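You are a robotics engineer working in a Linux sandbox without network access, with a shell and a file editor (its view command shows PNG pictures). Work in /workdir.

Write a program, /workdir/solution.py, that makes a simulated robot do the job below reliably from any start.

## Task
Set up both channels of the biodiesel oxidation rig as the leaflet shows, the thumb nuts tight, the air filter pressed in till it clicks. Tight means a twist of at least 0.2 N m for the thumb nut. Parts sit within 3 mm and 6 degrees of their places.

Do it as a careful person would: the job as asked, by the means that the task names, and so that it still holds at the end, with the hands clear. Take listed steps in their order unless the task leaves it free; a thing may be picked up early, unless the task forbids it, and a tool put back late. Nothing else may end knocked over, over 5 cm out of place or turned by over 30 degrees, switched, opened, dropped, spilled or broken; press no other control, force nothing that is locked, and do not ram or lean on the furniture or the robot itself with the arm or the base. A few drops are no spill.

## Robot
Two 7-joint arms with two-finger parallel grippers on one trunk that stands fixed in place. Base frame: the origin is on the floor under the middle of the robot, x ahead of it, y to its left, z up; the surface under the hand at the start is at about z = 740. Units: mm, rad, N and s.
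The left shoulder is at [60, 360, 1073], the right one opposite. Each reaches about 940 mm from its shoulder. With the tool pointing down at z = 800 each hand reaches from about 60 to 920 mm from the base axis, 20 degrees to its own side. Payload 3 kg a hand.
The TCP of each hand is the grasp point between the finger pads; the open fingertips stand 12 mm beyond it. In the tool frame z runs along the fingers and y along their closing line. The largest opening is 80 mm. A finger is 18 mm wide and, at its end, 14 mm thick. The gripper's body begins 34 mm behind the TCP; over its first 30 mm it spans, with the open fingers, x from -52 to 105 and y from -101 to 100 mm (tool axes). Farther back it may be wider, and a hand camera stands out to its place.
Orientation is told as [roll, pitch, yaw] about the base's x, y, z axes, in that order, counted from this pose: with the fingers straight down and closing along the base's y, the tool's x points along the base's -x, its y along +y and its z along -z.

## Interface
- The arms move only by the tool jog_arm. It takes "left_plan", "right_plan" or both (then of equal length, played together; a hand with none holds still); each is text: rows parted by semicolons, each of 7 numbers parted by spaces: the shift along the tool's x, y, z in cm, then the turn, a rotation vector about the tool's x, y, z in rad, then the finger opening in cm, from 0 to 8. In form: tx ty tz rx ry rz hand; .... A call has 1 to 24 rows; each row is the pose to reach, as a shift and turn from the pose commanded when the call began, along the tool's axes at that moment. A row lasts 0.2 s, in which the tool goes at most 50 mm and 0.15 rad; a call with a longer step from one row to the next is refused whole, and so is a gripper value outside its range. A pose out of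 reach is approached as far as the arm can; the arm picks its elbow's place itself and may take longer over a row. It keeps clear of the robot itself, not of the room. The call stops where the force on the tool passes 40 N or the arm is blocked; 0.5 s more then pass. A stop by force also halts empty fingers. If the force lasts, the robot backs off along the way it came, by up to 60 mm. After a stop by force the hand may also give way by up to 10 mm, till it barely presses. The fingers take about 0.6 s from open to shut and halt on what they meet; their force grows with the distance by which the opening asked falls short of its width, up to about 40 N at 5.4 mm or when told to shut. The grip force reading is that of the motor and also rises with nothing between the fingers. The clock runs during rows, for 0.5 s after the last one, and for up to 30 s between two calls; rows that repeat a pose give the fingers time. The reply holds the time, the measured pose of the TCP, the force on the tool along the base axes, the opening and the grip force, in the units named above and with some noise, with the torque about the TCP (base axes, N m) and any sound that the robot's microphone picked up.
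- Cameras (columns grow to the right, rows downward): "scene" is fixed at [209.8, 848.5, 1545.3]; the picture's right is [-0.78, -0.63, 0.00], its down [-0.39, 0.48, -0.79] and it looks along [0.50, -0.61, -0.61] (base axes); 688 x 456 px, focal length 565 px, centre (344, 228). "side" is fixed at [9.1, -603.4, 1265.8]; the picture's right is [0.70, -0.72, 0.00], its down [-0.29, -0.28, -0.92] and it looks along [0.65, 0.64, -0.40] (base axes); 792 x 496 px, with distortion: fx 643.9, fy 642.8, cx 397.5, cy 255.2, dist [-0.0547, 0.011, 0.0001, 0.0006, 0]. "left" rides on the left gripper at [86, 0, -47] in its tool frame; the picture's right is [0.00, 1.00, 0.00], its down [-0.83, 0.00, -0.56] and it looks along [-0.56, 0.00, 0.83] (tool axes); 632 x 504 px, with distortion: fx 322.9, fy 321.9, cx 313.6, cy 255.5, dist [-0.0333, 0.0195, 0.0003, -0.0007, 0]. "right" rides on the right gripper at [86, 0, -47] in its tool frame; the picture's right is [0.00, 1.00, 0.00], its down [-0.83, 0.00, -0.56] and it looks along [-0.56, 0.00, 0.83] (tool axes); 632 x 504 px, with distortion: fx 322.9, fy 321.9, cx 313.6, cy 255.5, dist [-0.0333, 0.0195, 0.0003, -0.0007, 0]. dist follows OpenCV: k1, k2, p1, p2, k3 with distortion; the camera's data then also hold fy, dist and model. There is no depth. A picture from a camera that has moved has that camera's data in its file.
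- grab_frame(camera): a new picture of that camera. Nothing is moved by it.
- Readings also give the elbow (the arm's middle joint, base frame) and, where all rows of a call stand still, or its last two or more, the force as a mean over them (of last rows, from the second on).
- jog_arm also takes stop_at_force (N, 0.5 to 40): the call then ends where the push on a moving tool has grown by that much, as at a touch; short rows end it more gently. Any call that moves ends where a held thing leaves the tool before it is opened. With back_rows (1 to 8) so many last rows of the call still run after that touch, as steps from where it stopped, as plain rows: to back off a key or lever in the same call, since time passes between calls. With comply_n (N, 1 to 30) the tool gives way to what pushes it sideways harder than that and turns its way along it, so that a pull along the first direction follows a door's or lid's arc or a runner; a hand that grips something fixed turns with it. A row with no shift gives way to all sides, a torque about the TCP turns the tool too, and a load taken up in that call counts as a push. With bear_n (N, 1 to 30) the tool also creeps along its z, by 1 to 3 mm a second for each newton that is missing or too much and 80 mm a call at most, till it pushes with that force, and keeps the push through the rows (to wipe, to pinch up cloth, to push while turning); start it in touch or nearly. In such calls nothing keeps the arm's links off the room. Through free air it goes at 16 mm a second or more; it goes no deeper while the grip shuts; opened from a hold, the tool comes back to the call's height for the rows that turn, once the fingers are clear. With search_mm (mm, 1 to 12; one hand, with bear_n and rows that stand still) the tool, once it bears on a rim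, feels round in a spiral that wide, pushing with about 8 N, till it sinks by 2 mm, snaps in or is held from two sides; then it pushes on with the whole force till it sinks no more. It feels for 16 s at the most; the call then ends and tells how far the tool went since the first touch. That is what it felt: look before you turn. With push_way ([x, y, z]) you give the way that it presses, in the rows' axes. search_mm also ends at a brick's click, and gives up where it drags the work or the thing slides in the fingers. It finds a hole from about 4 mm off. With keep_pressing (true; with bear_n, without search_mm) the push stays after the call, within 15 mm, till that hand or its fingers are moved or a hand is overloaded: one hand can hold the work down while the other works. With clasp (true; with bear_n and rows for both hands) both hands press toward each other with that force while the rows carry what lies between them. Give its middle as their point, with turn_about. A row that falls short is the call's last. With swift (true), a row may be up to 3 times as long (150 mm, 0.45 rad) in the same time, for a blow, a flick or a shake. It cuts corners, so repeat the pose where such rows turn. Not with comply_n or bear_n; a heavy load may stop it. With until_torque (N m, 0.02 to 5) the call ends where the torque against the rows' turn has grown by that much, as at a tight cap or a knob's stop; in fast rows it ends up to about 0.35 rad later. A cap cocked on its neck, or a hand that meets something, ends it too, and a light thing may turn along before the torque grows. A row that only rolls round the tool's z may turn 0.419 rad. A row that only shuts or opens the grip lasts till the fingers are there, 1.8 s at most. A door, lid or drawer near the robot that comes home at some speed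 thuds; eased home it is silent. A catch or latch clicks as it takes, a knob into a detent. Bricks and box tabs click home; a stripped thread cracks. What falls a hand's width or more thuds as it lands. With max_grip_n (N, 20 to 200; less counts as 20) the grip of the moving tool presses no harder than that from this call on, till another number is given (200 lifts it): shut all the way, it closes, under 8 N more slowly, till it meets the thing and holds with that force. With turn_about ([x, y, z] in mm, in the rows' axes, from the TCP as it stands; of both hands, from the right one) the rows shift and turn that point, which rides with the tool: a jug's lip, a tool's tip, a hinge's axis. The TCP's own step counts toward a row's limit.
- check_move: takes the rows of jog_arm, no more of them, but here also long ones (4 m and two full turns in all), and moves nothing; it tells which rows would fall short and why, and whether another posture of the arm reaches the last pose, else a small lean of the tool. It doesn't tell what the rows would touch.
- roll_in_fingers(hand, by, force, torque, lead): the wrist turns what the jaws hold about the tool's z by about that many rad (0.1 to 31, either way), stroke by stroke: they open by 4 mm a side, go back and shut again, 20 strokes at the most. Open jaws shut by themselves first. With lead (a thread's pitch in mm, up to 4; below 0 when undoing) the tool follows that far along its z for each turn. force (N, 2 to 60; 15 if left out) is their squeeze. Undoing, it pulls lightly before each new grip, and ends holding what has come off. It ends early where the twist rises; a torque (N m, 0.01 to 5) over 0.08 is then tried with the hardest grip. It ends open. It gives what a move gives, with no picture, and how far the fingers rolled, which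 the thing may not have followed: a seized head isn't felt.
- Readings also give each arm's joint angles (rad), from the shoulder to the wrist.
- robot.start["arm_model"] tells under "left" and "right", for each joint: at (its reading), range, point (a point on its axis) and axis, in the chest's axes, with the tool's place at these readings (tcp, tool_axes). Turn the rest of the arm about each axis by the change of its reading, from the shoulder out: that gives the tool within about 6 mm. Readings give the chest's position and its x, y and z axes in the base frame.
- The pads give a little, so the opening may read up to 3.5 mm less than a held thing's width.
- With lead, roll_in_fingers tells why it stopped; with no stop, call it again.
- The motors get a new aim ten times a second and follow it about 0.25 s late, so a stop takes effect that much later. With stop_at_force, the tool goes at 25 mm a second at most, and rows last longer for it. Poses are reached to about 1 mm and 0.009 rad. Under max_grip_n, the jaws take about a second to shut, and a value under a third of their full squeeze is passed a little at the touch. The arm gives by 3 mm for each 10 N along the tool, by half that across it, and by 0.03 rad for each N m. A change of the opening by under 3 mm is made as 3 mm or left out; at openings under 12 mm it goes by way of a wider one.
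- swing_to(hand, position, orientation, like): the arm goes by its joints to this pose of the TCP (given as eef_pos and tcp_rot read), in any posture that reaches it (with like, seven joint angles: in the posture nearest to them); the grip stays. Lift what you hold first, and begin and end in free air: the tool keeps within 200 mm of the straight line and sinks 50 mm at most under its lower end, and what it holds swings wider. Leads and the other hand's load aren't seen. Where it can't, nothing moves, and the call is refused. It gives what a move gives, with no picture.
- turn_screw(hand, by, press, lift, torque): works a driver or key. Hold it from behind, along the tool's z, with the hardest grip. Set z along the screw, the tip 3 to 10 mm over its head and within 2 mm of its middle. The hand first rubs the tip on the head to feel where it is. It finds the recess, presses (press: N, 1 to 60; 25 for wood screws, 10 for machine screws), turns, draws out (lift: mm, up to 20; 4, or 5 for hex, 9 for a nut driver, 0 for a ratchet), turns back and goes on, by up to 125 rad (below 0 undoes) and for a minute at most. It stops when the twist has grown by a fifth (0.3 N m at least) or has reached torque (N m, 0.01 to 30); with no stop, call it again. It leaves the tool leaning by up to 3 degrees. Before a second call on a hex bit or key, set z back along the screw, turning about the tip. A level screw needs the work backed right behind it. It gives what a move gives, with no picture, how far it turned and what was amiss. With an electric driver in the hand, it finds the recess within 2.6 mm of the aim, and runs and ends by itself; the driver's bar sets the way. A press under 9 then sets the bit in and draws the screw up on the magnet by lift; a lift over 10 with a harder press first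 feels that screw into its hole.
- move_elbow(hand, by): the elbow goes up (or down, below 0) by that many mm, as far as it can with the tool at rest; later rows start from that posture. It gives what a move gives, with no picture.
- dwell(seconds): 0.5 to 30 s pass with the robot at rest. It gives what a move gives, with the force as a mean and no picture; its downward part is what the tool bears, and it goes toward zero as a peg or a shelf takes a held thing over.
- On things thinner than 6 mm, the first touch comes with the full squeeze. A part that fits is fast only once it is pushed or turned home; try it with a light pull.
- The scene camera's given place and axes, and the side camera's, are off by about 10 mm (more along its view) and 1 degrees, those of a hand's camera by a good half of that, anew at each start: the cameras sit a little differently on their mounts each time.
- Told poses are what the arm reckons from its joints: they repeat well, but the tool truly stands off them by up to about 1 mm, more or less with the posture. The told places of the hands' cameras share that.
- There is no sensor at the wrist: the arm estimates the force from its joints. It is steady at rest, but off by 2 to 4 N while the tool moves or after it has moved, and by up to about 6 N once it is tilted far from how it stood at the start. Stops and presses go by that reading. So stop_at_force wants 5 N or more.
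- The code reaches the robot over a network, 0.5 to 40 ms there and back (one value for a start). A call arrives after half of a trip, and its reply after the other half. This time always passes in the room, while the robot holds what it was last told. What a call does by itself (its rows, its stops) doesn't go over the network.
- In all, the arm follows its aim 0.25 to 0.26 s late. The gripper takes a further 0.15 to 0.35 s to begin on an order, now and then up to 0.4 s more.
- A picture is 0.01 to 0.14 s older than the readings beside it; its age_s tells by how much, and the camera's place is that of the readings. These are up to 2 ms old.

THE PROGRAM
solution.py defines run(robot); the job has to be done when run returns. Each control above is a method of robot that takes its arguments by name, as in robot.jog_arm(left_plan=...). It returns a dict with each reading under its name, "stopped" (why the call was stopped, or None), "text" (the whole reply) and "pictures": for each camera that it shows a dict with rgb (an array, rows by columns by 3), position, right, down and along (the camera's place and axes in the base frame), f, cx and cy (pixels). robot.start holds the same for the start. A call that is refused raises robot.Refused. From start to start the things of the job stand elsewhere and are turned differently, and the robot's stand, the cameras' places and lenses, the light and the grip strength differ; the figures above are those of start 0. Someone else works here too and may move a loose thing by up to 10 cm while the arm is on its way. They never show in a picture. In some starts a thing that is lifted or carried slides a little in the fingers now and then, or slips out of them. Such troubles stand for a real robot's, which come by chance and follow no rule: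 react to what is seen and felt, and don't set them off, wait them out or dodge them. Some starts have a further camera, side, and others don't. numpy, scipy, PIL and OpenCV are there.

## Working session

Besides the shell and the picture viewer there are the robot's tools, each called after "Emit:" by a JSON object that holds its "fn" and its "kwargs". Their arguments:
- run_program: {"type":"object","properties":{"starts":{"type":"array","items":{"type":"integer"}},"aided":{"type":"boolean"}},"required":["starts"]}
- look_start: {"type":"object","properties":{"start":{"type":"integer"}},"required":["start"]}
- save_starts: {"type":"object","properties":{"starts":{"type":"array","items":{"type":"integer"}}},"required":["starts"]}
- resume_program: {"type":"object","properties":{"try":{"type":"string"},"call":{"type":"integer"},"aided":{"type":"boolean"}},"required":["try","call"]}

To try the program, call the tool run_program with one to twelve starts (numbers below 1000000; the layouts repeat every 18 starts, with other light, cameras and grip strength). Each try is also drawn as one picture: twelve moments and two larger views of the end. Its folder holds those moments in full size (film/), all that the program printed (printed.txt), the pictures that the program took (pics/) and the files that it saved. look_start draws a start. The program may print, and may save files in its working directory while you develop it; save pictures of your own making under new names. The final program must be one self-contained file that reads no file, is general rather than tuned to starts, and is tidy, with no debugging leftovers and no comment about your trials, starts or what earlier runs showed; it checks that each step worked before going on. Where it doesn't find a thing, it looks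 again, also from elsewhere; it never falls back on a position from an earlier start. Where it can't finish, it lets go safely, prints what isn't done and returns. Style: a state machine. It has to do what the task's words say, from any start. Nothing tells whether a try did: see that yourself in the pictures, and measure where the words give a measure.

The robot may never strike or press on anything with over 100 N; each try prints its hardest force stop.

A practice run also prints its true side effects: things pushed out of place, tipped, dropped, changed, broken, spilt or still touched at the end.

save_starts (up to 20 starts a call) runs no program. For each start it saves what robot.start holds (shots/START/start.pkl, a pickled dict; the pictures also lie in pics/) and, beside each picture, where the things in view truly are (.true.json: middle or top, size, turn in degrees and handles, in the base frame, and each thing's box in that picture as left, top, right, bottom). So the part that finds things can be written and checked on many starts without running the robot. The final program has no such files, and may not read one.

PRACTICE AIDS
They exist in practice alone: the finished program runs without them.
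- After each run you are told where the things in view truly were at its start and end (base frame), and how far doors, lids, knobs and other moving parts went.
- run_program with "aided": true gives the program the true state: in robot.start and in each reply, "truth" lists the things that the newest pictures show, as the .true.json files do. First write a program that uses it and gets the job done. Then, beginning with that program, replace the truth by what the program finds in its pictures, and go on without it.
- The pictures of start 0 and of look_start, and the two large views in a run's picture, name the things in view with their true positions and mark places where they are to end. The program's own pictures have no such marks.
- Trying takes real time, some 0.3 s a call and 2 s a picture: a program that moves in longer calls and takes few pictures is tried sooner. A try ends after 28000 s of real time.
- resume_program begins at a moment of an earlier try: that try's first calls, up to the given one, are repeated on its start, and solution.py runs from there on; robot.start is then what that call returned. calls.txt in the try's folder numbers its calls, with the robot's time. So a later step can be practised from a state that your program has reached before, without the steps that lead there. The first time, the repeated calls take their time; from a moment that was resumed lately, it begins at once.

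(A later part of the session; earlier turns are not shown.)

```bash
cd /workdir && sed -n 420,818p src/f_job.py
```

```text
        return self.retry(self.search)

    # ---- states: taking a part

    def plan(self, arms, hands=(), patches=()):
        """The best hold of these arms for bringing the part to its seat, else nearer to that end; or None."""
        part, hold, scene, rig = self.part, None, self.bench.scene(self.part), self.bench.rig.T
        crowd, points = obstacles(scene + list(hands)), obstacles(scene + list(patches))
        name, side = next(step for step in self.todo + STEPS if step[0] == part.name)
        seat = raised(self.bench.seat(name, side), part.kind.short)
        for arm in arms if self.todo[0][0] == name and not part.fallen else ():
            hold = plan_hold(arm, part.kind, part.T, seat, crowd, points, hold.merit + 1 if hold else -9) or hold
        if part.askew:
            return hold or plan_rescue(arms, part, crowd) or plan_aside(arms, part, rig, 0, crowd, points)
        if hold or name not in LOOSE:
            return hold
        able = [arm for arm in self.arms.values() if plan_hold(arm, part.kind, seat, seat, points, points)]

        def is_handy(spot):
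            return any(arm.reaches(spot[:3, 3]) and plan_hold(arm, part.kind, spot, seat, points, points)
                       for arm in able)

        hold = plan_aside(arms, part, rig, yaw_of(seat), crowd, points, is_handy)
        return plan_aside(arms, part, rig, yaw_of(seat), crowd, points) if hands and not hold else hold

    def options(self, wanted):
        """The wanted parts, then the loose ones that may be in their way; each with the patches to keep free."""
        yield from ((part, []) for part in wanted)
        centres = [wanted[0].middle]
        if not self.arms[1].reaches(wanted[0].middle):
            centres.insert(0, apply(self.bench.rig.T, BETWEEN_HANDS))
        for centre in centres:
            distances = {part: np.linalg.norm(part.middle - centre)
                         for part in self.bench.free(*LOOSE) if part not in wanted}
            for part in sorted(distances, key=distances.get):
                if distances[part] < NEAR:
                    yield part, [no_go(centre)]

    def choose(self):
        """Pick the part and the hold for the next step; if it is hemmed in, a neighbour to move aside."""
        if not self.todo:
            return self.finish
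        name, side = self.todo[0]
        wanted = sorted(self.bench.free(name), key=lambda part: -side * part.T[1, 3])
        if not wanted:
            return self.retry(self.search)
        if self.bench.is_jammed(wanted[0]):
            return self.finish
        for self.part, patches in self.options(wanted):
            near = side if side and not patches else 1 if self.part.T[1, 3] > 0 else -1
            self.hold = self.plan([self.arms[near], self.arms[-near]], patches=patches)
            if self.hold:
                h = self.hold  # dev
                note("plan", self.part.name, h.arm.name, h.aim, h.merit, h.take[:3, 3], heading(h.take), h.put[:3, 3], heading(h.put), np.pi - lean_of(h.put))
                self.use(self.hold.arm)
                return self.approach
        self.part = wanted[0]
        return self.miss

    def way_out(self):
        """The direction from which the hand comes to the part, and in which it draws it out."""
        return self.part.T[:3, 2] if self.part.askew and self.hold.aim == "seat" else UP

    def approach(self):
        """Go over the part and make sure that it and its neighbours are where they were."""
        arm, part, hold, bench = self.arm, self.part, self.hold, self.bench
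        over = pose(*50 * self.way_out()) @ hold.take
        over[2, 3] = max(over[2, 3], BENCH + TALLEST_LOOSE + 20)
        self.travel(arm, over, min(hold.width + 16, WIDE_OPEN))
        view = self.look(arm)
        before, known = part.T, list(bench.parts)
        if not bench.locate(part, view):
            return self.miss
        bench.review(view, part.T[:3, 3])
        if bench.parts != known:
            self.spot = part.middle
            return self.retry(self.search)
        take = part.T @ inv(before) @ hold.take
        if np.linalg.norm((take - hold.take)[:3, 3]) > 3:
            return self.retry(self.choose)
        hold.take = take
        return self.grasp

    def close_on(self, arm, hold, scene, spread):
        """Go the last bit to the hold and shut the fingers. Returns the part's pose in the tool's frame, or None."""
        part, near, opening = self.part, arm.goal, arm.opening
        there = not arm.move(hold.take, step=6, stop_at_force=8) or np.linalg.norm((arm.tool - hold.take)[:3, 3]) < 2.5
        note("down", there, untwist(inv(hold.take) @ arm.tool))
        if there:
            arm.grip(0)
            note("gap", arm.gap, arm.force)
        if not there or not (-10 if hold.aim == "aside" else -4) < arm.gap - hold.width < 2:
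            arm.grip(opening)
            arm.move(near)
            return None
        view = self.look(arm)
        pushed = Unknown([part], spread, room_axes(part, arm.tool[:3, 3]))
        shares, seen = \
        fit([view], [part], [pushed], scene + [part], (8, 5, 3, 2, 1.5))
        note("gripped", shares, seen, pushed.value * [1, 1, 1, 1e3, 1e3, 1e3], apply(inv(view.T @ inv(arm.mount)) @ part.T, part.kind.grip))
        arm.load = arm.gap
        return inv(view.T @ inv(arm.mount)) @ part.T

    def grasp(self):
        """Come down on the part and take it, if the fingers stop at its width."""
        arm, part, hold = self.arm, self.part, self.hold
        arm.opening = min(hold.width + hold.room, WIDE_OPEN)
        way = self.way_out()
        arm.move(pose(*way * (((apply(part.T, part.shape.skin) - hold.take[:3, 3]) @ way).max() + 18)) @ hold.take)
        lean = 0.02 * (part.name not in LOOSE or lean_of(part.T) > 0.01)
        self.held = self.close_on(arm, hold, self.bench.scene(part), (1, 1, 0.1 + 0.4 * part.askew, lean, lean, 0.05))
        if self.held is None:
            return self.retry(self.approach)
        self.origin = part.T
        if way is not UP:
            return self.draw_out
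        if hold.aim != "seat":
            return self.move_aside if hold.aim == "aside" else self.present
        entered = np.linalg.norm(self.off_seat()[:2]) < 2.5 and self.off_seat()[2] < part.kind.entries[0]
        return self.insert if entered else self.carry

    def draw_out(self):
        """Pull a leaning part along its axis, as it may be caught in a hole."""
        arm, part = self.arm, self.part
        self.origin = self.bench.berth(part, arm)
        if arm.move(pose(*40 * part.T[:3, 2]) @ arm.goal, step=5, stop_at_force=30):
            note("stuck", arm.force)
            self.let_go(TAKE)
            return self.miss
        return self.carry

    def present(self):
        """Hold a fallen part out to the other hand, its top first."""
        meeting = apply(self.bench.rig.T, (-150, 0, 245)) * (1, 0, 1)
        tilt = min(np.pi - lean_of(self.held), np.pi / 2)
        self.travel(self.arm, tool_pose(meeting, -self.arm.side * np.pi / 2, -tilt))
        self.see_held()
        return self.take_over

    def take_over(self):
        """The other hand takes the part by its usual grip."""
        giver, taker, part = self.arm, self.arms[-self.arm.side], self.part
        scene = self.bench.scene(part) + [hand_body(giver)]
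        hold = self.plan([taker], scene[-1:])
        if hold is None:
            return self.retry(self.put_back)
        note("taker", hold.aim, hold.merit, untwist(inv(giver.tool) @ hold.take), heading(hold.take), heading(hold.put), np.pi - lean_of(hold.put))
        grip, held = inv(part.T) @ hold.take, None
        taker.local, taker.opening = taker.frame, min(hold.width + TAKE, WIDE_OPEN)
        taker.move(part.T @ pose(z=110) @ grip, part.T @ pose(z=35) @ grip)
        view, shifts = self.look(taker), grid(4, 1.3, np.linspace(-4, 4, 7))
        share = refit(view, part, scene + [part], shifts, (1.5, 1.5, 1.5, 0.02, 0.02, 0.02), hold.take[:3, 3])
        if share > part.least_share - 0.1:
            note("offered", untwist(inv(hold.take) @ part.T @ grip) * [1, 1, 1, 1e3, 1e3, 1e3])
            hold.take = part.T @ grip
            taker.move(part.T @ pose(z=28) @ grip)
            held = self.close_on(taker, hold, scene, (0.7, 0.7, 0.7, 0.02, 0.02, 0.02))
        if held is None:
            taker.move(part.T @ pose(z=110) @ grip)
            self.rest(taker)
            return self.retry(self.put_back if self.setbacks % 2 else self.present)
        giver.load = None
        giver.grip(self.hold.width + 14)
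        self.arm, self.hold, self.held = taker, hold, held
        self.origin = self.bench.berth(part, taker)
        giver.move(giver.goal @ pose(z=-90), step=20)
        self.rest(giver)
        return self.move_aside if hold.aim == "aside" else self.carry

    def move_aside(self):
        """Put the held part on the free spot that was planned for it."""
        self.set_down(self.hold.put)
        if not self.part.askew:
            self.part.T = pose(*self.part.T[:2, 3], BENCH, yaw_of(self.part.T))
        return self.retry(self.choose)

    def put_back(self):
        """Put the held part down, to take it anew. One that has swung comes level on the bench."""
        tool = self.origin @ inv(self.held)
        self.set_down(tool_pose(tool[:3, 3], heading(tool)) if self.has_swung() else tool)
        self.part.T = self.origin
        return self.choose

    def set_down(self, tool):
        self.travel(self.arm, raised(tool, 15 if self.part.name in LOOSE else 50))
        self.arm.move(raised(tool, -2), step=2, stop_at_force=8)
        self.let_go(TAKE)

    def let_go(self, room):
        arm = self.arm
        self.part.T, self.hold.put = arm.tool @ self.held, arm.tool
        self.held = arm.load = None
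        arm.grip(self.hold.width + room)
        arm.move(raised(arm.goal, 45), step=15)

    # ---- states: bringing it home

    def home(self):
        """The tool's pose that brings the held part to its seat."""
        seat = self.bench.seat(*self.todo[0])
        if self.part.kind.facings:
            seats = [seat, seat @ pose(yaw=np.pi)] if self.part.name == "bridge" else [seat]
            tools = [T @ inv(self.held) for T in seats]
            return min(tools, key=lambda T: abs(wrap(heading(T) - heading(self.hold.put))))
        return seat @ pose(yaw=heading(self.hold.put) - heading(seat @ inv(self.held))) @ inv(self.held)

    def off_seat(self):
        return (self.arm.tool @ self.held - self.home() @ self.held)[:3, 3]

    def has_swung(self):
        """Whether a flat part has swung in the fingers by more than the hand may lean to make up for it."""
        return self.part.kind.flat and self.hold.aim == "seat" and lean_of(DOWN @ self.held) > 0.15

    def see_held(self, hosts=()):
        """Find in a new picture how the part sits in the fingers; it may have slid there."""
        part, others = self.part, self.bench.scene(self.part)
        view = self.look(self.arm, hosts)
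        tool = view.T @ inv(self.arm.mount)
        part.T = tool @ self.held
        shifts = np.array([x * tool[:3, 0] - z * UP for x in np.arange(-3, 3.1, 0.75) for z in np.arange(-3, 15, 0.75)])
        swings = np.arange(-0.6, 0.61, 0.025)
        swung = [Body(part.shape, tool @ turn(y=a) @ self.held) for a in swings]
        scores = np.array([edge_match([view], body, others, shifts, 1) for body in swung])
        scores -= 0.05 * np.abs(shifts @ tool[:3, 0]) + np.minimum(0.8 * np.abs(swings), 0.12)[:, None]
        k, n = np.unravel_index(scores.argmax(), scores.shape)
        slid = Body(part.shape, pose(*shifts[n]) @ swung[k].T)
        shares = []
        for body, spread in ((part, (0.4, 0.3, 0.4, 0.005, 0.01, 0.01)), (slid, (0.3, 0.3, 1, 0.005, 0.015, 0.01))):
            unknown = Unknown([body], spread, inv(body.T) @ tool)
            shares += list(fit([view], [body], [unknown], others + [body], (4, 2.5, 2, 1.5))[0])
        note("in hand", *shares, *[untwist(inv(tool) @ b.T @ inv(self.held)) * [1, 1, 1, 1e3, 1e3, 1e3] for b in (part, slid)], "SLID" * int(shares[1] > shares[0] + 0.1))
        if shares[1] > shares[0] + 0.1:
            part.T = slid.T
        self.held = inv(tool) @ part.T

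    def carry(self):
        """Bring the part over its seat."""
        self.travel(self.arm, raised(self.home(), self.part.kind.entries[0] + 12))
        return self.align

    def align(self):
        """Line the part up with its seat, by a picture of both."""
        self.see_held(self.bench.hosts(*self.todo[0]))
        if self.has_swung():
            return self.retry(self.put_back)
        self.arm.move(raised(self.home(), self.part.kind.entries[0] + 4))
        note("hover", self.off_seat())
        return self.insert if self.off_seat()[2] < self.part.kind.entries[0] + 10 else self.retry(self.put_back)

    def lower(self, home):
        """Go down the seat's axis till something is felt, slowly wherever the part enters something."""
        kind = self.part.kind
        height, bottom, poses = self.arm.goal[2, 3] - home[2, 3], kind.short or -5, []
        while height > bottom:
            ahead = [height - mark - 2.5 for mark in kind.entries + (0,) if height > mark - 2.5]
            height = max(height - np.clip(min(ahead, default=0), 1.5, 25), bottom)
            poses.append(raised(home, height))
        stopped = \
        self.arm.play(poses, stop_at_force=8)
        note("lowered", bool(stopped), self.off_seat(), self.arm.force)

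    def insert(self):
        """Lower the part into its seat, and feel for the way wherever it catches."""
        arm, part, kind, aside = self.arm, self.part, self.part.kind, np.zeros(2)
        enough = kind.entries[0] + 1 if part.name == "nut" else kind.short + SEATED
        for nudge in (2, -2, 4, -4, 0):
            self.lower(pose(*aside) @ self.home())
            if not -3 < self.off_seat()[2] < enough:
                self.see_held()
            left, held = self.off_seat()[2], self.held
            if left < enough or self.has_swung():
                break
            if left > 100:    # a leg that long would swing in the fingers if it were dragged
                aside = apply(pose(yaw=heading(arm.tool) + 0.8 * self.setbacks), (nudge, 0, 0))[:2]
                arm.move(raised(arm.goal, 4), raised(pose(*aside) @ self.home(), kind.entries[0] + 4))
                continue
            arm.play([arm.goal] * 2, bear_n=10, search_mm=min(4 + self.setbacks, 7), push_way=list(-arm.tool[2, :3]))
            note("searched", self.off_seat(), arm.force, arm.reply["stopped"])
            if self.off_seat()[2] > max(enough, 5):
                self.see_held()
            if self.off_seat()[2] > max(left - 1.5, enough) or lean_of(inv(held) @ self.held) > 0.05:
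                break
            aside = self.off_seat()[:2]
        if -3 < self.off_seat()[2] < max(enough, 5):
            return self.tighten if part.name == "nut" else self.release
        arm.move(raised(arm.goal, kind.entries[0] + 12 - self.off_seat()[2]), step=10)
        return self.retry(self.put_back if self.has_swung() or self.setbacks % 4 == 3 else self.carry)

    def tighten(self):
        """Run the nut down its stud till the twist is reached."""
        arm, tight, height = self.arm, False, self.off_seat()[2]
        arm.load = None
        while not tight and height > -3:
            arm.read(self.robot.roll_in_fingers(hand=arm.name, by=16, force=15, torque=NUT_TORQUE, lead=THREAD_PITCH))
            arm.resync()
            tight = "rose to the torque" in arm.reply["text"]
            height -= max(arm.reply["fingers rolled"], 4) * THREAD_PITCH / (2 * np.pi)
            note("rolled", arm.reply["fingers rolled"], tight, height, self.off_seat(), arm.heard[-20:])
            arm.opening, self.hold.put = self.hold.width + TAKE, arm.tool
            arm.move(raised(self.home(), max(height, 0)))
        self.let_go(TAKE)
        return self.check if tight else self.miss

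    def release(self):
        """Leave the part in its seat."""
        self.let_go(LET_GO)
        return self.press if self.part.name == "filter" else self.check

    def press(self):
        """Push the filter in with the shut fingertips till it clicks."""
        part, points = self.part, obstacles(self.bench.scene(self.part))
        part.T = self.bench.seat(*self.todo[0])
        top = apply(part.T, (0, 0, part.shape.hi[2] + 12))
        options = [(arm, tool_pose(top, yaw)) for arm in self.arms.values() for yaw in np.arange(-3.1, 3.1, 0.05)]
        arm, tool = max(options, key=lambda option: rate(*option, 60, hand_boxes(0), points))
        self.use(arm)
        self.travel(arm, raised(tool, 40), 0.0)
        height = self.height_in_seat()
        if height is None or height > 9:
            return self.miss
        arm.heard = ""
        arm.move(raised(tool, 14))
        arm.move(raised(tool, -3), step=1.5, stop_at_force=6)
        note("touched", (arm.tool - tool)[:3, 3], arm.force, arm.heard)
        arm.play([arm.goal] * 10, bear_n=28)
        note("pressed", (arm.tool - tool)[:3, 3], arm.force, arm.heard)
        if not clicked(arm.heard):
            arm.play([raised(tool, -depth) for depth in range(1, 17)])
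            note("pressed harder", (arm.tool - tool)[:3, 3], arm.force, arm.heard)
        arm.move(raised(tool, 40))
        return self.check if clicked(arm.heard) else self.retry(self.press)

    def height_in_seat(self):
        """How high a new picture shows the part standing in its seat; None if it isn't there."""
        part, seat, view = self.part, self.bench.seat(*self.todo[0]), self.look(self.arm)
        if part.name == "bridge" and abs(wrap(yaw_of(part.T) - yaw_of(seat))) > np.pi / 2:
            seat = seat @ pose(yaw=np.pi)
        shifts = np.outer(np.arange(-1.5, 15, 0.75), UP)
        scores = edge_match([view], Body(part.shape, seat), self.bench.scene(part), shifts, 1)
        part.T = pose(*shifts[(scores - 0.01 * np.abs(shifts[:, 2])).argmax()]) @ seat
        spread = 1.5, 1.5, 1.5, 0.02, 0.02, 0.05 * bool(part.kind.facings)
        (share,), _ = fit([view], [part], [Unknown([part], spread)], self.bench.scene())
        off = untwist(inv(seat) @ part.T)
        note("check", share, _[0], off * [1, 1, 1, 1e3, 1e3, 1e3])
        there = share > part.least_share and np.linalg.norm(off[:2]) < 3 and np.linalg.norm(off[3:]) < 0.09
        return off[2] if there else None

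    def check(self):
        """Tick the step off only if a new picture shows the part at home."""
        part, left = self.part, self.part.T
        height = self.height_in_seat()
        if height is None:
            return self.miss
        if height > (1.2 if part.name == "nut" else SEATED):
            self.hold.take = pose(*(part.T - left)[:3, 3]) @ self.hold.put
            return self.retry(self.press if part.name == "filter" else self.reseat)
        part.T = pose(*part.T[:2, 3], self.bench.seat(*self.todo[0])[2, 3], yaw_of(part.T))
        part.step, self.setbacks = self.todo.pop(0), 0
        return self.choose

    def reseat(self):
        """Take hold again of a part that stands high in its seat."""
        self.arm.move(raised(self.hold.take, 28))
        self.held = self.close_on(self.arm, self.hold, self.bench.scene(self.part), (1, 1, 0.5, 0.02, 0.02, 0.03))
        return self.miss if self.held is None else self.insert

    # ---- states: after a mishap, and at the end

    def recover(self):
        """The part has slipped out of the fingers."""
        self.part.T = self.arm.tool @ self.held
        self.part.T[2, 3] = min(self.part.T[2, 3], BENCH + 30)
        self.held = None
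        for arm in self.arms.values():
            arm.load = None
        return self.miss

    def back_off(self):
        """The arm has met something."""
        self.arm.play([raised(self.arm.goal, height) for height in (10, 25, 45)])
        if self.held is not None:
            again = {"seat": self.carry, "aside": self.move_aside, "over": self.put_back}[self.hold.aim]
            return self.put_back if self.setbacks % 3 == 0 else again
        if self.spot is None:
            return self.find_rig
        return self.search if self.todo else self.finish

    def finish(self):
        """Put back what is held, and take the hands away."""
        if self.held is not None and self.arm.gap > 5:
            self.put_back()
        self.held = self.arm.load = None
        if self.bench:
            self.rest(self.arm)
        return None


def clicked(sounds):
    return "snap" in sounds or "click" in sounds
```

```bash
cd /workdir && cat src/d_arm.py && sed -n 1,120p src/e_planning.py
```

```text
# ---------------------------------------------------------------- the arms

DOWN = np.diag([-1.0, 1.0, -1.0, 1.0])
MOUNT = pose(85.7, 0.2, -47.3) @ turn(y=-0.59733) @ turn(z=np.pi / 2)
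WIDE_OPEN = 80.0
ARM_LENGTH = 719.0
WRIST_TURN = 2.78    # to either side; further than that the elbow has to swing out
ARM_PLAY = (0.5, 0.5, 0.5, 0.0015, 0.0015, 0.0015)
BENCH = 740.0


def tool_pose(position, yaw=0.0, pitch=0.0):
    return pose(*position, yaw) @ turn(y=pitch) @ DOWN


def heading(tool):
    """The tool's turn about the vertical, once its tilt is taken out."""
    return float(np.arctan2(-tool[0, 1] - tool[1, 0], tool[1, 1] - tool[0, 0]))


def wrist_of(tool):
    return tool[:3, 3] - 207 * tool[:3, 2]


def raised(T, by):
    return pose(z=by) @ T


def facing(spot, distance, yaw, pitch=0.0):
    """The tool's pose in which its camera looks at the spot from that distance."""
    camera = tool_pose((0, 0, 0), yaw, pitch) @ MOUNT
    return tool_pose(spot - camera[:3, 3] - distance * camera[:3, 2], yaw, pitch)


def camera_pose(picture):
    T = np.eye(4)
    T[:3, :3] = Rotation.from_matrix(np.array([picture[k] for k in ("right", "down", "along")], float).T).as_matrix()
    T[:3, 3] = picture["position"]
    return T


class Slipped(Exception):
    """What the fingers held has left them."""


class Blocked(Exception):
    """A move through free air has met something."""


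class Arm:
    """One arm with its camera.

    The robot's own poses are called told. All others are in the room's frame, which the
    pictures define: frame takes told poses there, and local does so near the newest picture.
    """

    def __init__(self, robot, name):
        start = robot.start
        self.robot, self.name = robot, name
        self.side = 1 if name == "left" else -1
        self.shoulder = np.add(start["arm_model"][name]["point"][0], start["chest position"])
        self.mount, self.frame, self.local = MOUNT.copy(), np.eye(4), np.eye(4)
        self.aim = camera_pose(start["pictures"][name]) @ inv(MOUNT)
        self.bias = np.array(start[name + "_eef_pos"]) - self.aim[:3, 3]
        self.doubt = 0.1
        self.opening = WIDE_OPEN
        self.load = None    # the width of what the fingers should hold
        self.heard = ""
        self.read(start)

    def read(self, reply):
        self.reply = reply
        self.told = pose(*(np.array(reply[self.name + "_eef_pos"]) - self.bias))
        self.told[:3, :3] = Rotation.from_euler("xyz", reply[self.name + "_tcp_rot"]).as_matrix() @ DOWN[:3, :3]
        self.gap = reply[self.name + "_finger_gap"]
        self.force = np.array(reply[self.name + "_force"])  # dev
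        self.heard += str(reply.get("heard", ""))

    @property
    def tool(self):
        return self.local @ self.told

    @property
    def goal(self):
        return self.local @ self.aim

    def view_of(self, picture):
        told = camera_pose(picture) @ inv(MOUNT)
        view = View(picture, self.frame @ told @ self.mount, Body(finger_shape(self.gap), inv(self.mount)))
        view.told = told
        return view

    def look(self):
        view = self.view_of(self.robot.grab_frame(camera=self.name)["pictures"][self.name])
        self.told = view.told
        return view

    def trust(self, view):
        """Steer by the place that a fit has given to this view."""
        self.local = view.T @ inv(view.told @ self.mount)

    def azimuth(self, point):
        return float(np.arctan2(point[1] - self.shoulder[1], point[0] - self.shoulder[0]))

    def easy_heading(self, tool):
        """The heading that puts the wrist in the middle of its turn, for this place and tilt."""
        azimuth = self.azimuth(wrist_of(tool))
        sideways = tool[:2, 2] @ (np.sin(azimuth), -np.cos(azimuth))
        return azimuth - 0.765 * self.side + 1.15 * sideways ** 3

    def winding(self, tool):
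        """The tool's heading, counted on the wrist's own turn."""
        middle = self.easy_heading(tool)
        return middle + wrap(heading(tool) - middle)

    def spare_reach(self, tool, most_turn=WRIST_TURN):
        """How many mm the arm has to spare at this pose; below 0 it falls short."""
        if abs(self.winding(tool) - self.easy_heading(tool)) > most_turn:
            return -100.0
        to_wrist = wrist_of(tool) - self.shoulder
        along = to_wrist @ tool[:3, 2]
        return ARM_LENGTH - np.hypot(np.sqrt(to_wrist @ to_wrist - along ** 2) - 88, along)

    def reaches(self, point):
        return self.spare_reach(tool_pose(point, self.azimuth(point))) > 10

    def way(self, A, B, step=45.0):
        """Poses from A to B, which turn the way round that the wrist can go."""
        yaws = self.winding(A), self.winding(B)
        a, b = (np.r_[untwist(T @ DOWN @ pose(yaw=-yaw)), yaw] for T, yaw in zip((A, B), yaws))
        n = int(np.ceil(max(np.linalg.norm((b - a)[:3]) / step, np.linalg.norm((b - a)[3:]) / 0.135, 1)))
        return [twist(v[:6]) @ pose(yaw=v[6]) @ DOWN for v in np.linspace(a, b, n + 1)[1:]]

    def play(self, poses, **options):
        """Run through the poses. Returns why the robot stopped short, or None."""
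        rows = [inv(self.local) @ T for T in poses]
        while rows:
            steps = [untwist(inv(self.aim) @ T) for T in rows[:24]]
            count = next((k for k, s in enumerate(steps) if k and np.linalg.norm(s[3:]) > 2.9), len(steps))
            plan = "; ".join(" ".join("%.5f" % v for v in (*s[:3] / 10, *s[3:], self.opening / 10))
                             for s in steps[:count])
            self.read(self.robot.jog_arm(**{self.name + "_plan": plan}, **options))
            self.aim, rows, stopped = rows[count - 1], rows[count:], self.reply["stopped"]
            if stopped or "bear_n" in options:
                self.resync()
            if self.load is not None and self.gap < max(self.load - 8, self.load / 2):
                raise Slipped
            if stopped:
                return stopped
        return None

    def resync(self):
        """After a call that chose its own end, the commanded pose is about the measured one."""
        self.aim, self.doubt = self.told.copy(), 1.0

    def settle(self):
        """At rest in free air the measured pose tells what is commanded."""
        error = untwist(inv(self.aim) @ self.told)
        surprising = np.linalg.norm(error[:3]) > 2.5 or np.linalg.norm(error[3:]) > 0.02
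        gain = 1.0 if surprising else self.doubt / (self.doubt + 0.3)
        self.aim = self.aim @ twist(gain * error)
        self.doubt = 1.0 if surprising else (1 - gain) * self.doubt + 0.02

    def move(self, *targets, step=45.0, **options):
        """Go through free air to each target in turn."""
        poses = [self.goal]
        for target in targets:
            poses += self.way(poses[-1], target, step) + [target]
        stopped = self.play(poses[1:], **options)
        if not stopped:
            self.settle()
        elif not options:
            raise Blocked
        return stopped

    def grip(self, opening):
        self.opening = float(np.clip(opening, 0, WIDE_OPEN))
        self.play([self.goal] * 3)

    def raise_elbow(self):
        if self.reply[self.name + "_elbow"][2] < self.shoulder[2] + 280:
            self.read(self.robot.move_elbow(hand=self.name, by=300))
            self.resync()

    def calibrate(self, sightings):
        """Find the camera's true mount from views, each with the rig as that view alone places it.

        Returns the rig's told pose.
        """
        def misfit(v):
            rig, mount = pose(*v[6:]), MOUNT @ twist(v[:6])
            errors = [untwist(inv(view.told @ mount @ inv(view.T) @ seen.T) @ rig) / ([1] * 3 + [0.004] * 3)
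                      for view, seen in sightings]
            return np.r_[np.ravel(errors), v[:3] / 10, v[3:6] / 0.01, v[8] - BENCH]

        first = sightings[0][1].T
        v = least_squares(misfit, np.r_[np.zeros(6), first[:3, 3], yaw_of(first)], loss="soft_l1", x_scale="jac").x
        self.mount, rig = MOUNT @ twist(v[:6]), Body(SHAPES["rig"], pose(*v[6:]))
        views = [view for view, _ in sightings]
        for view in views:
            view.T, view.hand.T = view.told @ self.mount, inv(self.mount)
        mount = Unknown(views, [5] * 3 + [0.01] * 3)
        unknowns = [mount, Unknown([rig], (3, 3, 0.7, 0, 0, 0.02))] + [Unknown([view], ARM_PLAY) for view in views]
        fit(views, [rig], unknowns, [rig], (4, 2.5, 2, 1.5))
        self.mount = self.mount @ twist(mount.value)
        return rig.T


# ---------------------------------------------------------------- holds and ways

TAKE, LET_GO = 9.0, 5.0    # how much wider than a part the fingers stand


@dataclass(frozen=True)
class Kind:
    """How a part is handled."""
    title: str
    grip: tuple          # the TCP's place on it
    width: float         # its width there
    entries: tuple       # heights over its seat at which it enters something, the first one first
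    facings: tuple = ()  # the tool's possible headings on it, the better one first; none if it is round
    flat: bool = False   # whether it is too low for a leaning hand
    slack: float = 0.0   # how much higher it may be gripped
    short: float = 0.0   # how far over its seat the hand leaves it, to be pressed or screwed home


@dataclass
class Hold:
    """An arm's poses for taking a part and for putting it down, and the part's width in that grip."""
    merit: float
    arm: Arm
    take: np.ndarray
    put: np.ndarray
    width: float
    aim: str = "seat"    # or "aside" for a free spot, or "over" for the other hand
    room: float = TAKE


TALLEST_LOOSE = 70.0
NEAR = 120.0    # how far from a part another one may be in the hand's way
PITCHES = (0, -0.2, 0.2, -0.4, 0.4)
ENDWISE = (np.pi, 0.0)
ACROSS = tuple(end + a for end in ENDWISE for a in (0, -0.12, 0.12, -0.24, 0.24))
KINDS = {"filter": Kind("air filter", (0, 0, 62), 22, (12,), short=8),
         "probe": Kind("temperature probe", (0, 0, 62), 14, (36,), slack=3),
         "sleeve": Kind("heat sleeve", (0, 0, 60), 46, (45,), slack=2),
         "tube": Kind("reaction tube", (0, 0, 112), 32, (55,)),
         "cup": Kind("measuring cup", (0, 0, 64), 50, (8,)),
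         "cover": Kind("cup cover", (0, 0, 16.5), 54, (27, 7), ACROSS, flat=True),
         "head": Kind("tube head", (0, 0, 17), 38, (19, 7), ACROSS, flat=True),
         "nut": Kind("thumb nut", (0, 0, 16), 26, (11,), flat=True),
         "lance": Kind("air lance", (25, 0, 142.5), 12, (105, 12), ENDWISE[::-1]),
         "electrode": Kind("electrode", (0, 0, 78), 18, (58,), slack=4),
         "bridge": Kind("vapour bridge", (0, 0, 51.5), 12, (14,), ENDWISE)}


# For a part that has fallen over: the directions on it that point up when it lies on a level,
# and grips (x, z, width) that leave its usual one free for the other hand, the better ones first.
SIDE, BOTTOM = (1, 0, 0), (0, 0, -1)
FALLEN = {"filter": ([SIDE], [(0, 30, 22), (0, 22, 22)]),
          "probe": ([SIDE], [(0, 38, 14)]),
          "sleeve": ([(1, 0, 0.07), BOTTOM], [(0, z, 40) for z in (22, 12, 30)]),
          "tube": ([SIDE], [(0, z, 32) for z in (60, 40, 70, 22)]),
          "cup": ([SIDE, BOTTOM], [(0, z, 50) for z in (24, 14, 34)]),
          "cover": ([(0.24, 0, -0.97)], [(0, -6, 42)]),
          "head": ([BOTTOM], [(0, -6, 24)]),
          "nut": ([BOTTOM], [(0, 0.5, 26)]),
          "lance": ([(0, 1, 0), (0, -1, 0)], [(25, 108, 59.7), (0, 108, 9.7), (50, 108, 9.7)]),
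          "electrode": ([SIDE], [(0, z, 12) for z in (46, 34, 22)]),
          "bridge": ([(0, 1, 0)], [(0, 17, 65.7), (28, 17, 9.7), (-28, 17, 9.7)])}


def hand_boxes(opening):
    """The room that the hand takes, as boxes in the tool's frame."""
    boxes = [(-19, -101, -200, 19, 101, -34), (-52, -18, -200, -19, 18, -44), (72, -15, -200, 106, 15, -46),
             (19, -6, -200, 72, 6, -60), (-55, -55, -200, 55, 55, -95)]
    for thickness, tip in ((15, 12), (17.5, 5), (20, -1), (23, -8), (27, -15)):
        boxes += [(-10, opening / 2, -34, 10, opening / 2 + thickness, tip),
                  (-10, -opening / 2 - thickness, -34, 10, -opening / 2, tip)]
    return np.array(boxes, float)


def no_go(middle):
    """A patch of the bench on which nothing is to be put."""
    shape = Shape()
    shape.cylinders = [(0, 0, 0, 1, NEAR - 20)]
    return Body(shape.done(), pose(*middle[:2], BENCH))


def hand_body(arm):
    shape = Shape()
    shape.boxes = hand_boxes(arm.gap)
    return Body(shape.done(), arm.tool)


def lowest(T, boxes):
    return T[2, 3] + np.minimum(boxes[:, :3] * T[2, :3], boxes[:, 3:] * T[2, :3]).sum(1).min()


def clearance(points, T, boxes, most=20.0):
    """The distance from the points to the boxes at pose T, up to most."""
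    q = apply(inv(T), points)
    q = q[((q > boxes[:, :3].min(0) - most) & (q < boxes[:, 3:].max(0) + most)).all(1)]
    for box in boxes:
        gaps = np.maximum(np.maximum(box[:3] - q, q - box[3:]), 0)
        most = np.sqrt((gaps ** 2).sum(1).min(initial=most ** 2))
    return most


def obstacles(bodies):
    return np.vstack([apply(body.T, body.shape.skin) for body in bodies])


def within(points, middle, distance):
    return points[np.linalg.norm(points - middle, axis=1) < distance]


def rate(arm, tool, lift, boxes, points, most_turn=WRIST_TURN):
    """The merit of a tool pose, up to 10, from the room and the reach that it leaves; below 0 it can't be used."""
    spare = min(arm.spare_reach(tool, most_turn), arm.spare_reach(raised(tool, lift), most_turn) + 3)
    room = clearance(points, tool, boxes, 7.0) if spare > 5 and lowest(tool, boxes) > BENCH else 0
    if room < 1.8:
        return -1.0
    return room + 0.15 * min(spare, 20) - 0.3 * abs(arm.winding(tool) - arm.azimuth(tool[:3, 3]))
```

```bash
cd /workdir && cat nt.sh; cat o22.py; ./nt.sh 027.103 | cut -c1-230 | head -150
```

```text
#!/bin/bash
# nt.sh run.start [from-pattern] : compact notes
f=runs/${1/./_start}/notes.txt
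sed -n "/${2:-=== }/,\$p" $f | grep -v -e PRINT -e ' -- ' ${3:+-e "$3"} | sed -e 's/  */ /g' -e 's/\[ /[/g' -e 's/ \]/]/g' -e 's/(\(0\.[0-9][0-9]\)[0-9]*)/\1/' -e 's/-0\. /0 /g;s/ 0\. / 0 /g' | cut -c1-220
# ear offset (seat frame) by the align-time estimate, at hover and after the first lowering; and as seen once engaged
exec(open('rp.py').read())
rows=[]
for name in sorted(d[5:] for d in glob.glob('runs/01[5789]_*')+glob.glob('runs/026_*')+glob.glob('runs/027_*')):
    run=name.replace('_start','.'); S=states(name)
    for n,st,_ in S:
        if st!='insert' or (name=='026_start103' and n>165) or (name=='026_start101' and n>175): continue
        job=load(run,n,'insert')
        if job.part.name not in('cover','head'): continue
        p=job.part; arm=job.arm; ear=40 if p.name=='cover' else 35; side=job.todo[0][1]; seat=job.bench.seat(*job.todo[0]); R=job.robot.R
        def off(): return apply(inv(seat)@arm.tool@job.held,(ear,0,7))-(ear,0,7)
        h=off()
        if h[2]<15 or n+1 not in R or R[n+1][0]!='jog_arm': continue
        arm.read(R[n+1][2]); l=off(); txt=''; sw=0; e=[np.nan]*3
        if R[n+2][0]=='grab_frame':
            held=job.held; job.robot.n=n+1; views=[]; look=job.look; job.look=lambda *a:(views.append(look(*a)),views[-1])[1]
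            job.see_held(); v=views[0]; b=Body(p.shape,p.T); sc=job.bench.scene(p)+[b]
            (s1,),_=fit([v],[b],[Unknown([b],(1,1,.5,.02,.05,.05))],sc,(3,2,1.5,1.5,1.5))
            sw=untwist(inv(held)@inv(v.T@inv(arm.mount))@b.T)[4]*-1e3
            e=apply(inv(seat)@b.T,(ear,0,11))-(ear,0,11); txt='seen %s sw %4.0f share %.2f'%(e,sw,s1)
        rows.append((p.name=='cover',side,*h[:2],*l,sw,*e))
        print(run.ljust(8),n,p.name,'%2d'%side,arm.name[0],'hover',h[:2],'low',l,txt,flush=True)
rows=np.array(rows,float); np.save('/tmp/rows.npy',rows)
=== [('cover', -1)] call 162 t=279
 162 plan cover right seat 6.97 [603.89 -197.05 756.41] -1.16 [725.27 -65.38 874.43] -1.57 0.00
 165 look [-0.11 -0.02 0.08 0.24 -0.3 0.17] [0. 0 0.91] [0. 0 50.]
 165 refit 0.93 212.00 [1.5 -1.5 0.]
 165 located 0.93 [-1.7 -1.16 0 0. 0 21.56]
 167 down True [0.06 0.14 -0.33 0 0.01 0.]
 168 gap 52.80 [0.9 -0.4 2.6]
 169 look [0. 0 0 0. 0 -0.] [0. 0 0.] [0. 0 0.]
 169 gripped [0.91] [184.] [0.77 0.88 -0.02 0 0. 4.96] [-0.09 -0.05 0.53]
 171 look [0.4 0.29 0.06 -0.02 0.25 0.22] [0.78 0 0.46] [196. 0 46.]
 171 in hand 0.79 0.79 [-0.02 -0.06 0.09 -0.51 0.15 -0.14] [-0.04 -0.06 0.11 -0.54 -0.03 -0.21] 
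 172 hover [-0.35 0.95 30.9]
 173 lowered True [-0.29 0.6 10.1] [0.8 0.7 2.8]
 174 look [0.49 0.29 0.1 0.34 0.22 0.35] [0.73 0 0.74] [176. 0 66.]
 174 in hand 0.30 0.59 [-0.11 -0.01 -0.06 -0.17 -0.61 -1.49] [-0.79 -0.03 -0.21 -1.01 268.44 0.31] SLID
 175 SETBACK 2 put_back
=== [('cover', -1)] call 179 t=304
 179 plan cover right seat 6.97 [606.41 -197.28 756.39] -1.14 [725.27 -65.38 874.43] -1.57 0.00
 182 look [-0.13 0.11 0.05 -0.1 -0.31 0.26] [0. 0 0.86] [0. 0 52.]
 182 refit 0.88 212.00 [1.5 0 0.]
 182 located 0.88 [-1.24 -2.08 0 0. 0 23.38]
 184 down True [-0.16 0.22 -0.27 0 0. -0.]
 185 gap 52.80 [0.7 -0.2 2.4]
 186 look [0. 0 0 0 0 -0.] [0. 0 0.] [0. 0 0.]
 186 gripped [0.93] [183.] [0.39 0.87 -0.01 0 0. 1.05] [-0.84 -0.07 0.08]
 187 SETBACK 3 recover
 187 SETBACK 4 search
 189 look [-0.09 -0.05 -0.06 0.23 -0.78 -0.22] [0.75 1. 0.84] [376. 14. 64.]
 191 look [-0.11 0.1 -0.13 -0.29 -0.37 -0.28] [0.66 0 0.93] [232. 0 57.]
 193 look [-0.06 0.33 0.02 -0.62 -0.22 0.59] [0.78 0 0.71] [123. 0 86.]
 193 search ['cover'] [604.02 -188.88 781.55] 3
 193 try cover 0.90 17.51 [569.41 -208.82 751.5] 0.00
 193 try cover 0.68 12.63 [569.42 -208.73 750.55] 3.12
 193 try cover 0.41 5.39 [570.53 -208.55 752.93] 3.01
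 193 found cover [569.41 -208.82 751.5] 0.00
=== [('cover', -1)] call 193 t=323
 193 plan cover right seat 6.97 [569.26 -219.82 756.5] -1.58 [725.27 -65.38 874.43] -1.57 0.00
 195 look [-0.01 -0.01 0.02 0.04 -0.04 -0.01] [0. 0 0.8] [0. 0 5.]
 195 refit 0.95 212.00 [0. 1.5 0.]
 195 located 0.95 [0.76 0.12 0 0. 0 3.65]
 197 down True [0.47 -0.04 -0.11 0 0 -0.]
 198 gap 52.80 [0.2 -0.6 1.8]
 199 look [0. 0 0. 0 0. 0.] [0. 0 0.] [0. 0 0.]
 199 gripped [0.88] [183.] [1.12 0.65 -0.03 0 0. 2.73] [-0.8 -0.08 -0.06]
 201 look [0.53 0.4 0 -0.25 0.42 0.33] [0.8 0 0.43] [204. 0 44.]
 201 in hand 0.83 0.82 [-0.05 -0.06 0.2 -0.22 2.38 -0.32] [-0.07 -0.06 0.24 -0.36 2.32 -0.44] 
 202 hover [-0.31 0.47 31.51]
 203 lowered True [-0.1 0.67 10.11] [0. -0.6 2.3]
 204 look [0.29 0.49 0.11 0.1 0.04 0.37] [0.73 0 0.76] [177. 0 63.]
 204 in hand 0.30 0.58 [0.01 0.07 -0.03 -0.06 -0.4 2.18] [-0.78 0.01 -0.28 -0.76 290.08 0.63] SLID
 205 SETBACK 5 put_back
=== [('cover', -1)] call 209 t=350
 209 plan cover right seat 6.97 [570.27 -218.41 756.47] -1.58 [725.27 -65.38 874.43] -1.57 0.00
 212 look [0.01 0.01 -0.01 -0.02 0.03 0.] [0. 0 0.6] [0. 0 5.]
 212 refit 0.97 213.00 [3. 1.5 0.]
 212 located 0.97 [2.18 -3.17 0 0. 0 -18.17]
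 212 SETBACK 6 choose
=== [('cover', -1)] call 212 t=352
 212 plan cover right seat 6.97 [573.45 -216.26 756.47] -1.60 [725.27 -65.38 874.43] -1.57 0.00
 214 look [-0.02 -0.02 0.03 0.05 -0.07 -0.01] [0. 0 0.6] [0. 0 5.]
 214 refit 0.90 212.00 [0. 0 0.]
 214 located 0.90 [-0.21 0.12 0 0. 0 3.03]
 216 down True [-0.24 0.28 0.07 0 0. -0.]
 217 gap 52.80 [0.7 0 2.4]
 218 look [0 0 0. 0 0 -0.] [0. 0 0.] [0. 0 0.]
 218 gripped [0.9] [183.] [1.72 0.45 -0.01 0 0. 5.83] [-0.45 -0.13 -0.03]
 220 look [0.44 0.29 0.07 -0.11 0.32 0.27] [0.77 0 0.46] [203. 0 43.]
 220 in hand 0.81 0.80 [-0.02 -0.03 0.06 -0.99 -0.38 -0.09] [-0.03 -0.03 0.08 -1.01 -0.55 -0.37] 
 221 hover [0.47 0.28 31.]
 222 lowered True [-0.8 0.94 8.29] [-0.4 -0.1 2.8]
 223 look [0.38 0.28 0.15 0.32 0.19 0.42] [0.7 0 0.77] [170. 0 64.]
 223 in hand 0.18 0.81 [-0.02 0.1 0 0.06 -0.06 1.84] [-2.42 0.08 0.58 -0.89 442.66 4.05] SLID
 224 SETBACK 7 put_back
=== [('cover', -1)] call 228 t=376
 228 plan cover right seat 6.97 [575.05 -216.02 756.46] -1.59 [725.27 -65.38 874.43] -1.57 0.00
 231 look [0.01 0.01 -0.02 -0.04 0.05 0.01] [0. 0 0.67] [0. 0 6.]
 231 refit 0.93 211.00 [-3. 1.5 0.]
 231 located 0.93 [1.05 1.47 0 0. 0 57.27]
 233 down True [-0.35 -0.26 -0.2 0 0 0.]
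 234 gap 52.80 [1.2 -0.2 2.3]
 235 look [0. 0 0. 0 0 -0.] [0. 0 0.] [0. 0 0.]
 235 gripped [0.87] [183.] [1.33 0.97 -0.03 0 0. 2.19] [-0.23 -0.08 0.13]
 237 look [0.69 0.27 -0.15 -0.04 0.58 0.31] [0.82 0 0.42] [199. 0 45.]
 237 in hand 0.75 0.82 [0.02 -0.14 0.06 -0.67 -7.79 -9.05] [-0.02 -0.15 0.15 -0.86 -12.59 -10.34] 
 238 hover [0.29 0.38 31.49]
 239 lowered True [0.01 0.18 5.69] [-0.1 0 1.6]
 240 look [0.35 0.24 0.25 0.39 0.01 0.11] [0.73 0 0.77] [169. 0 66.]
 240 in hand 0.26 0.70 [0.12 0.08 0.05 0.17 -1.22 0.42] [-0.79 -0.08 0.18 -0.48 116.12 -6.95] SLID
 241 searched [-1.36 0.37 0.32] [0.2 1. 1.1] stopped in row 2 (right hand): it sank and bears again, or is held from two sides; the commanded pose is now the measured one
 242 lowered True [-1.18 0.06 0.12] [0.6 -1. 2.2]
 245 look [0.43 0.22 0.1 0.16 0.09 0.37] [0.81 0 0.72] [150. 0 95.]
 245 check 0.93 206.00 [0.77 -0.62 -0.14 -3.47 0.34 23.79]
=== [('cover', 1)] call 245 t=402
 245 plan cover left seat 6.77 [584.01 292.6 756.43] 1.36 [725.82 168.62 874.43] 1.57 0.00
 248 look [-0.05 0.05 -0.06 -0.1 -0.14 -0.04] [0. 1. 0.] [0. 6. 0.]
 248 refit 0.85 213.00 [0. 0 0.]
 248 located 0.85 [0.22 -0.57 0 0. 0 -1.82]
 250 down True [0.04 -0.08 0.05 0 0 0.]
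 251 gap 52.80 [2.8 2. 2.7]
 252 look [0. 0 0 0 0 -0.] [0. 0 0.] [0. 0 0.]
 252 gripped [0.96] [186.] [-0.63 -0.99 -0.02 0 0. 1.71] [1.32 0.66 -0.3]
 254 look [-0.47 0.14 -0.04 0.18 -0.58 0.] [0.77 0.9 0.] [284. 52. 0.]
 254 in hand 0.91 0.91 [-0.04 0.02 0.11 0.24 1.73 -0.39] [-0.05 0.01 0.13 0.21 1.91 -0.44] 
 255 hover [-0.26 -0.16 30.86]
 256 lowered True [0.03 -0.43 0.16] [0.9 1.2 1.2]
 259 look [-0.29 0.23 0.02 0.11 -0.64 0.12] [0.8 0.89 0.] [234. 90. 0.]
 259 check 0.85 207.00 [-0.28 0.58 -0.17 -1.28 -2.29 -2.29]
=== [('head', 1)] call 259 t=425
 259 plan head left seat 5.90 [594. 171.98 756.93] -0.82 [725.64 93.62 882.93] -1.33 0.00
 261 look [-0.12 0.11 0.1 -0.13 -0.32 0.23] [0.71 0.76 0.] [45. 39. 0.]
 261 refit 0.94 157.00 [0. 0 0.]
 261 located 0.94 [0.13 0.19 0 0. 0 -4.94]
 263 down True [-0.57 -0.11 0.04 0 0 0.]
 264 gap 36.80 [3.6 2.1 2.]
 265 look [0. 0 0 0. 0 0.] [0. 0 0.] [0. 0 0.]
 265 gripped [0.94] [136.] [0.89 1.12 0 0. 0 11.6] [0.31 0.66 -0.09]
 267 look [-0.29 0.19 -0.01 -0.35 -0.42 0.16] [0.92 0 0.54] [180. 0 28.]
 267 in hand 0.93 0.94 [-0.01 0.07 0.04 -0.12 -0.02 -0.33] [-0.02 0.07 0.05 -0.14 -0.14 -0.3] 
 268 hover [-0.06 -0.12 22.96]
 269 lowered True [0.32 -0.3 3.87] [1.5 1.3 2.7]
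 270 look [-0.25 0.32 -0.09 -0.54 -0.31 0.14] [0.72 0 0.44] [177. 0 42.]
 270 in hand 0.91 0.91 [0.06 0.05 -0.06 0.14 -3.83 -0.26] [0.01 0.04 0.03 0.11 -8.17 0.23] 
 271 searched [-1.56 -0.57 -0.13] [0.4 2. 0.7] stopped in row 2 (left hand): it sank and bears again, or is held from two sides; the commanded pose is now the measured one
 272 lowered True [-0.57 -0.83 -0.13] [0.3 1.8 0.5]
 275 look [-0.42 0.25 -0.05 -0.19 -0.58 0.22] [0.76 0 0.66] [369. 0 84.]
 275 check 0.94 151.00 [0.3 0.4 -0.14 1.15 -0.33 -3.96]
=== [('head', -1)] call 275 t=458
 275 plan head right seat 6.14 [553.63 -79.84 756.93] 1.62 [725.44 9.62 882.93] 1.33 0.00
 278 look [-0.02 0.01 -0.02 -0.03 -0.04 -0.] [1. 0 0.] [1. 0 0.]
 278 refit 0.99 157.00 [0. 0 0.]
 278 located 0.99 [-0.34 0.22 0 0. 0 4.78]
 280 down True [-0.38 -0.27 -0.03 0 0 -0.]
 281 gap 36.80 [1.2 -0.2 2.9]
 282 look [0. 0 0 0. 0 0.] [0. 0 0.] [0. 0 0.]
 282 gripped [0.85] [133.] [1.94 0.14 0.02 0 0. -25.39] [-1.24 -0.07 0.39]
 284 look [-0.22 -0.05 -0.01 0.06 -0.44 0.16] [0.94 0.96 0.] [146. 23. 0.]
 284 in hand 0.87 0.91 [-0.01 -0.03 -0.09 0.04 -5.65 2.01] [-0.05 -0.08 0.03 0.25 -22.02 -2.88] 
 285 hover [-0.04 0.2 23.19]
 286 lowered True [-1.13 1.2 4.79] [-2.7 2.3 2.3]
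 287 look [-0.1 -0.35 0.19 0.09 -0.36 0.05] [0.81 0.88 0.] [122. 39. 0.]
 287 in hand 0.27 0.86 [0.07 0.03 0.08 -0.01 -0.17 0.96] [-0.82 -0.07 -0.57 0.25 180.34 -4.38] SLID
 288 SETBACK 1 put_back
=== [('head', -1)] call 292 t=487
 292 plan head right seat 6.14 [555.71 -79.27 756.95] 1.60 [725.44 9.62 882.93] 1.33 0.00
 295 look [0. 0 0 0 0 -0.] [0. 0 0.] [0. 0 0.]
 295 refit 0.98 157.00 [3. -1.5 0.]
 295 located 0.98 [1.55 1.65 0 0. 0 30.37]
 297 down True [0.02 0.44 0.22 0 0 -0.]
 298 gap 36.80 [0.4 -0.5 1.]
 299 look [0 0 0. 0 0. 0.] [0. 0 0.] [0. 0 0.]
```

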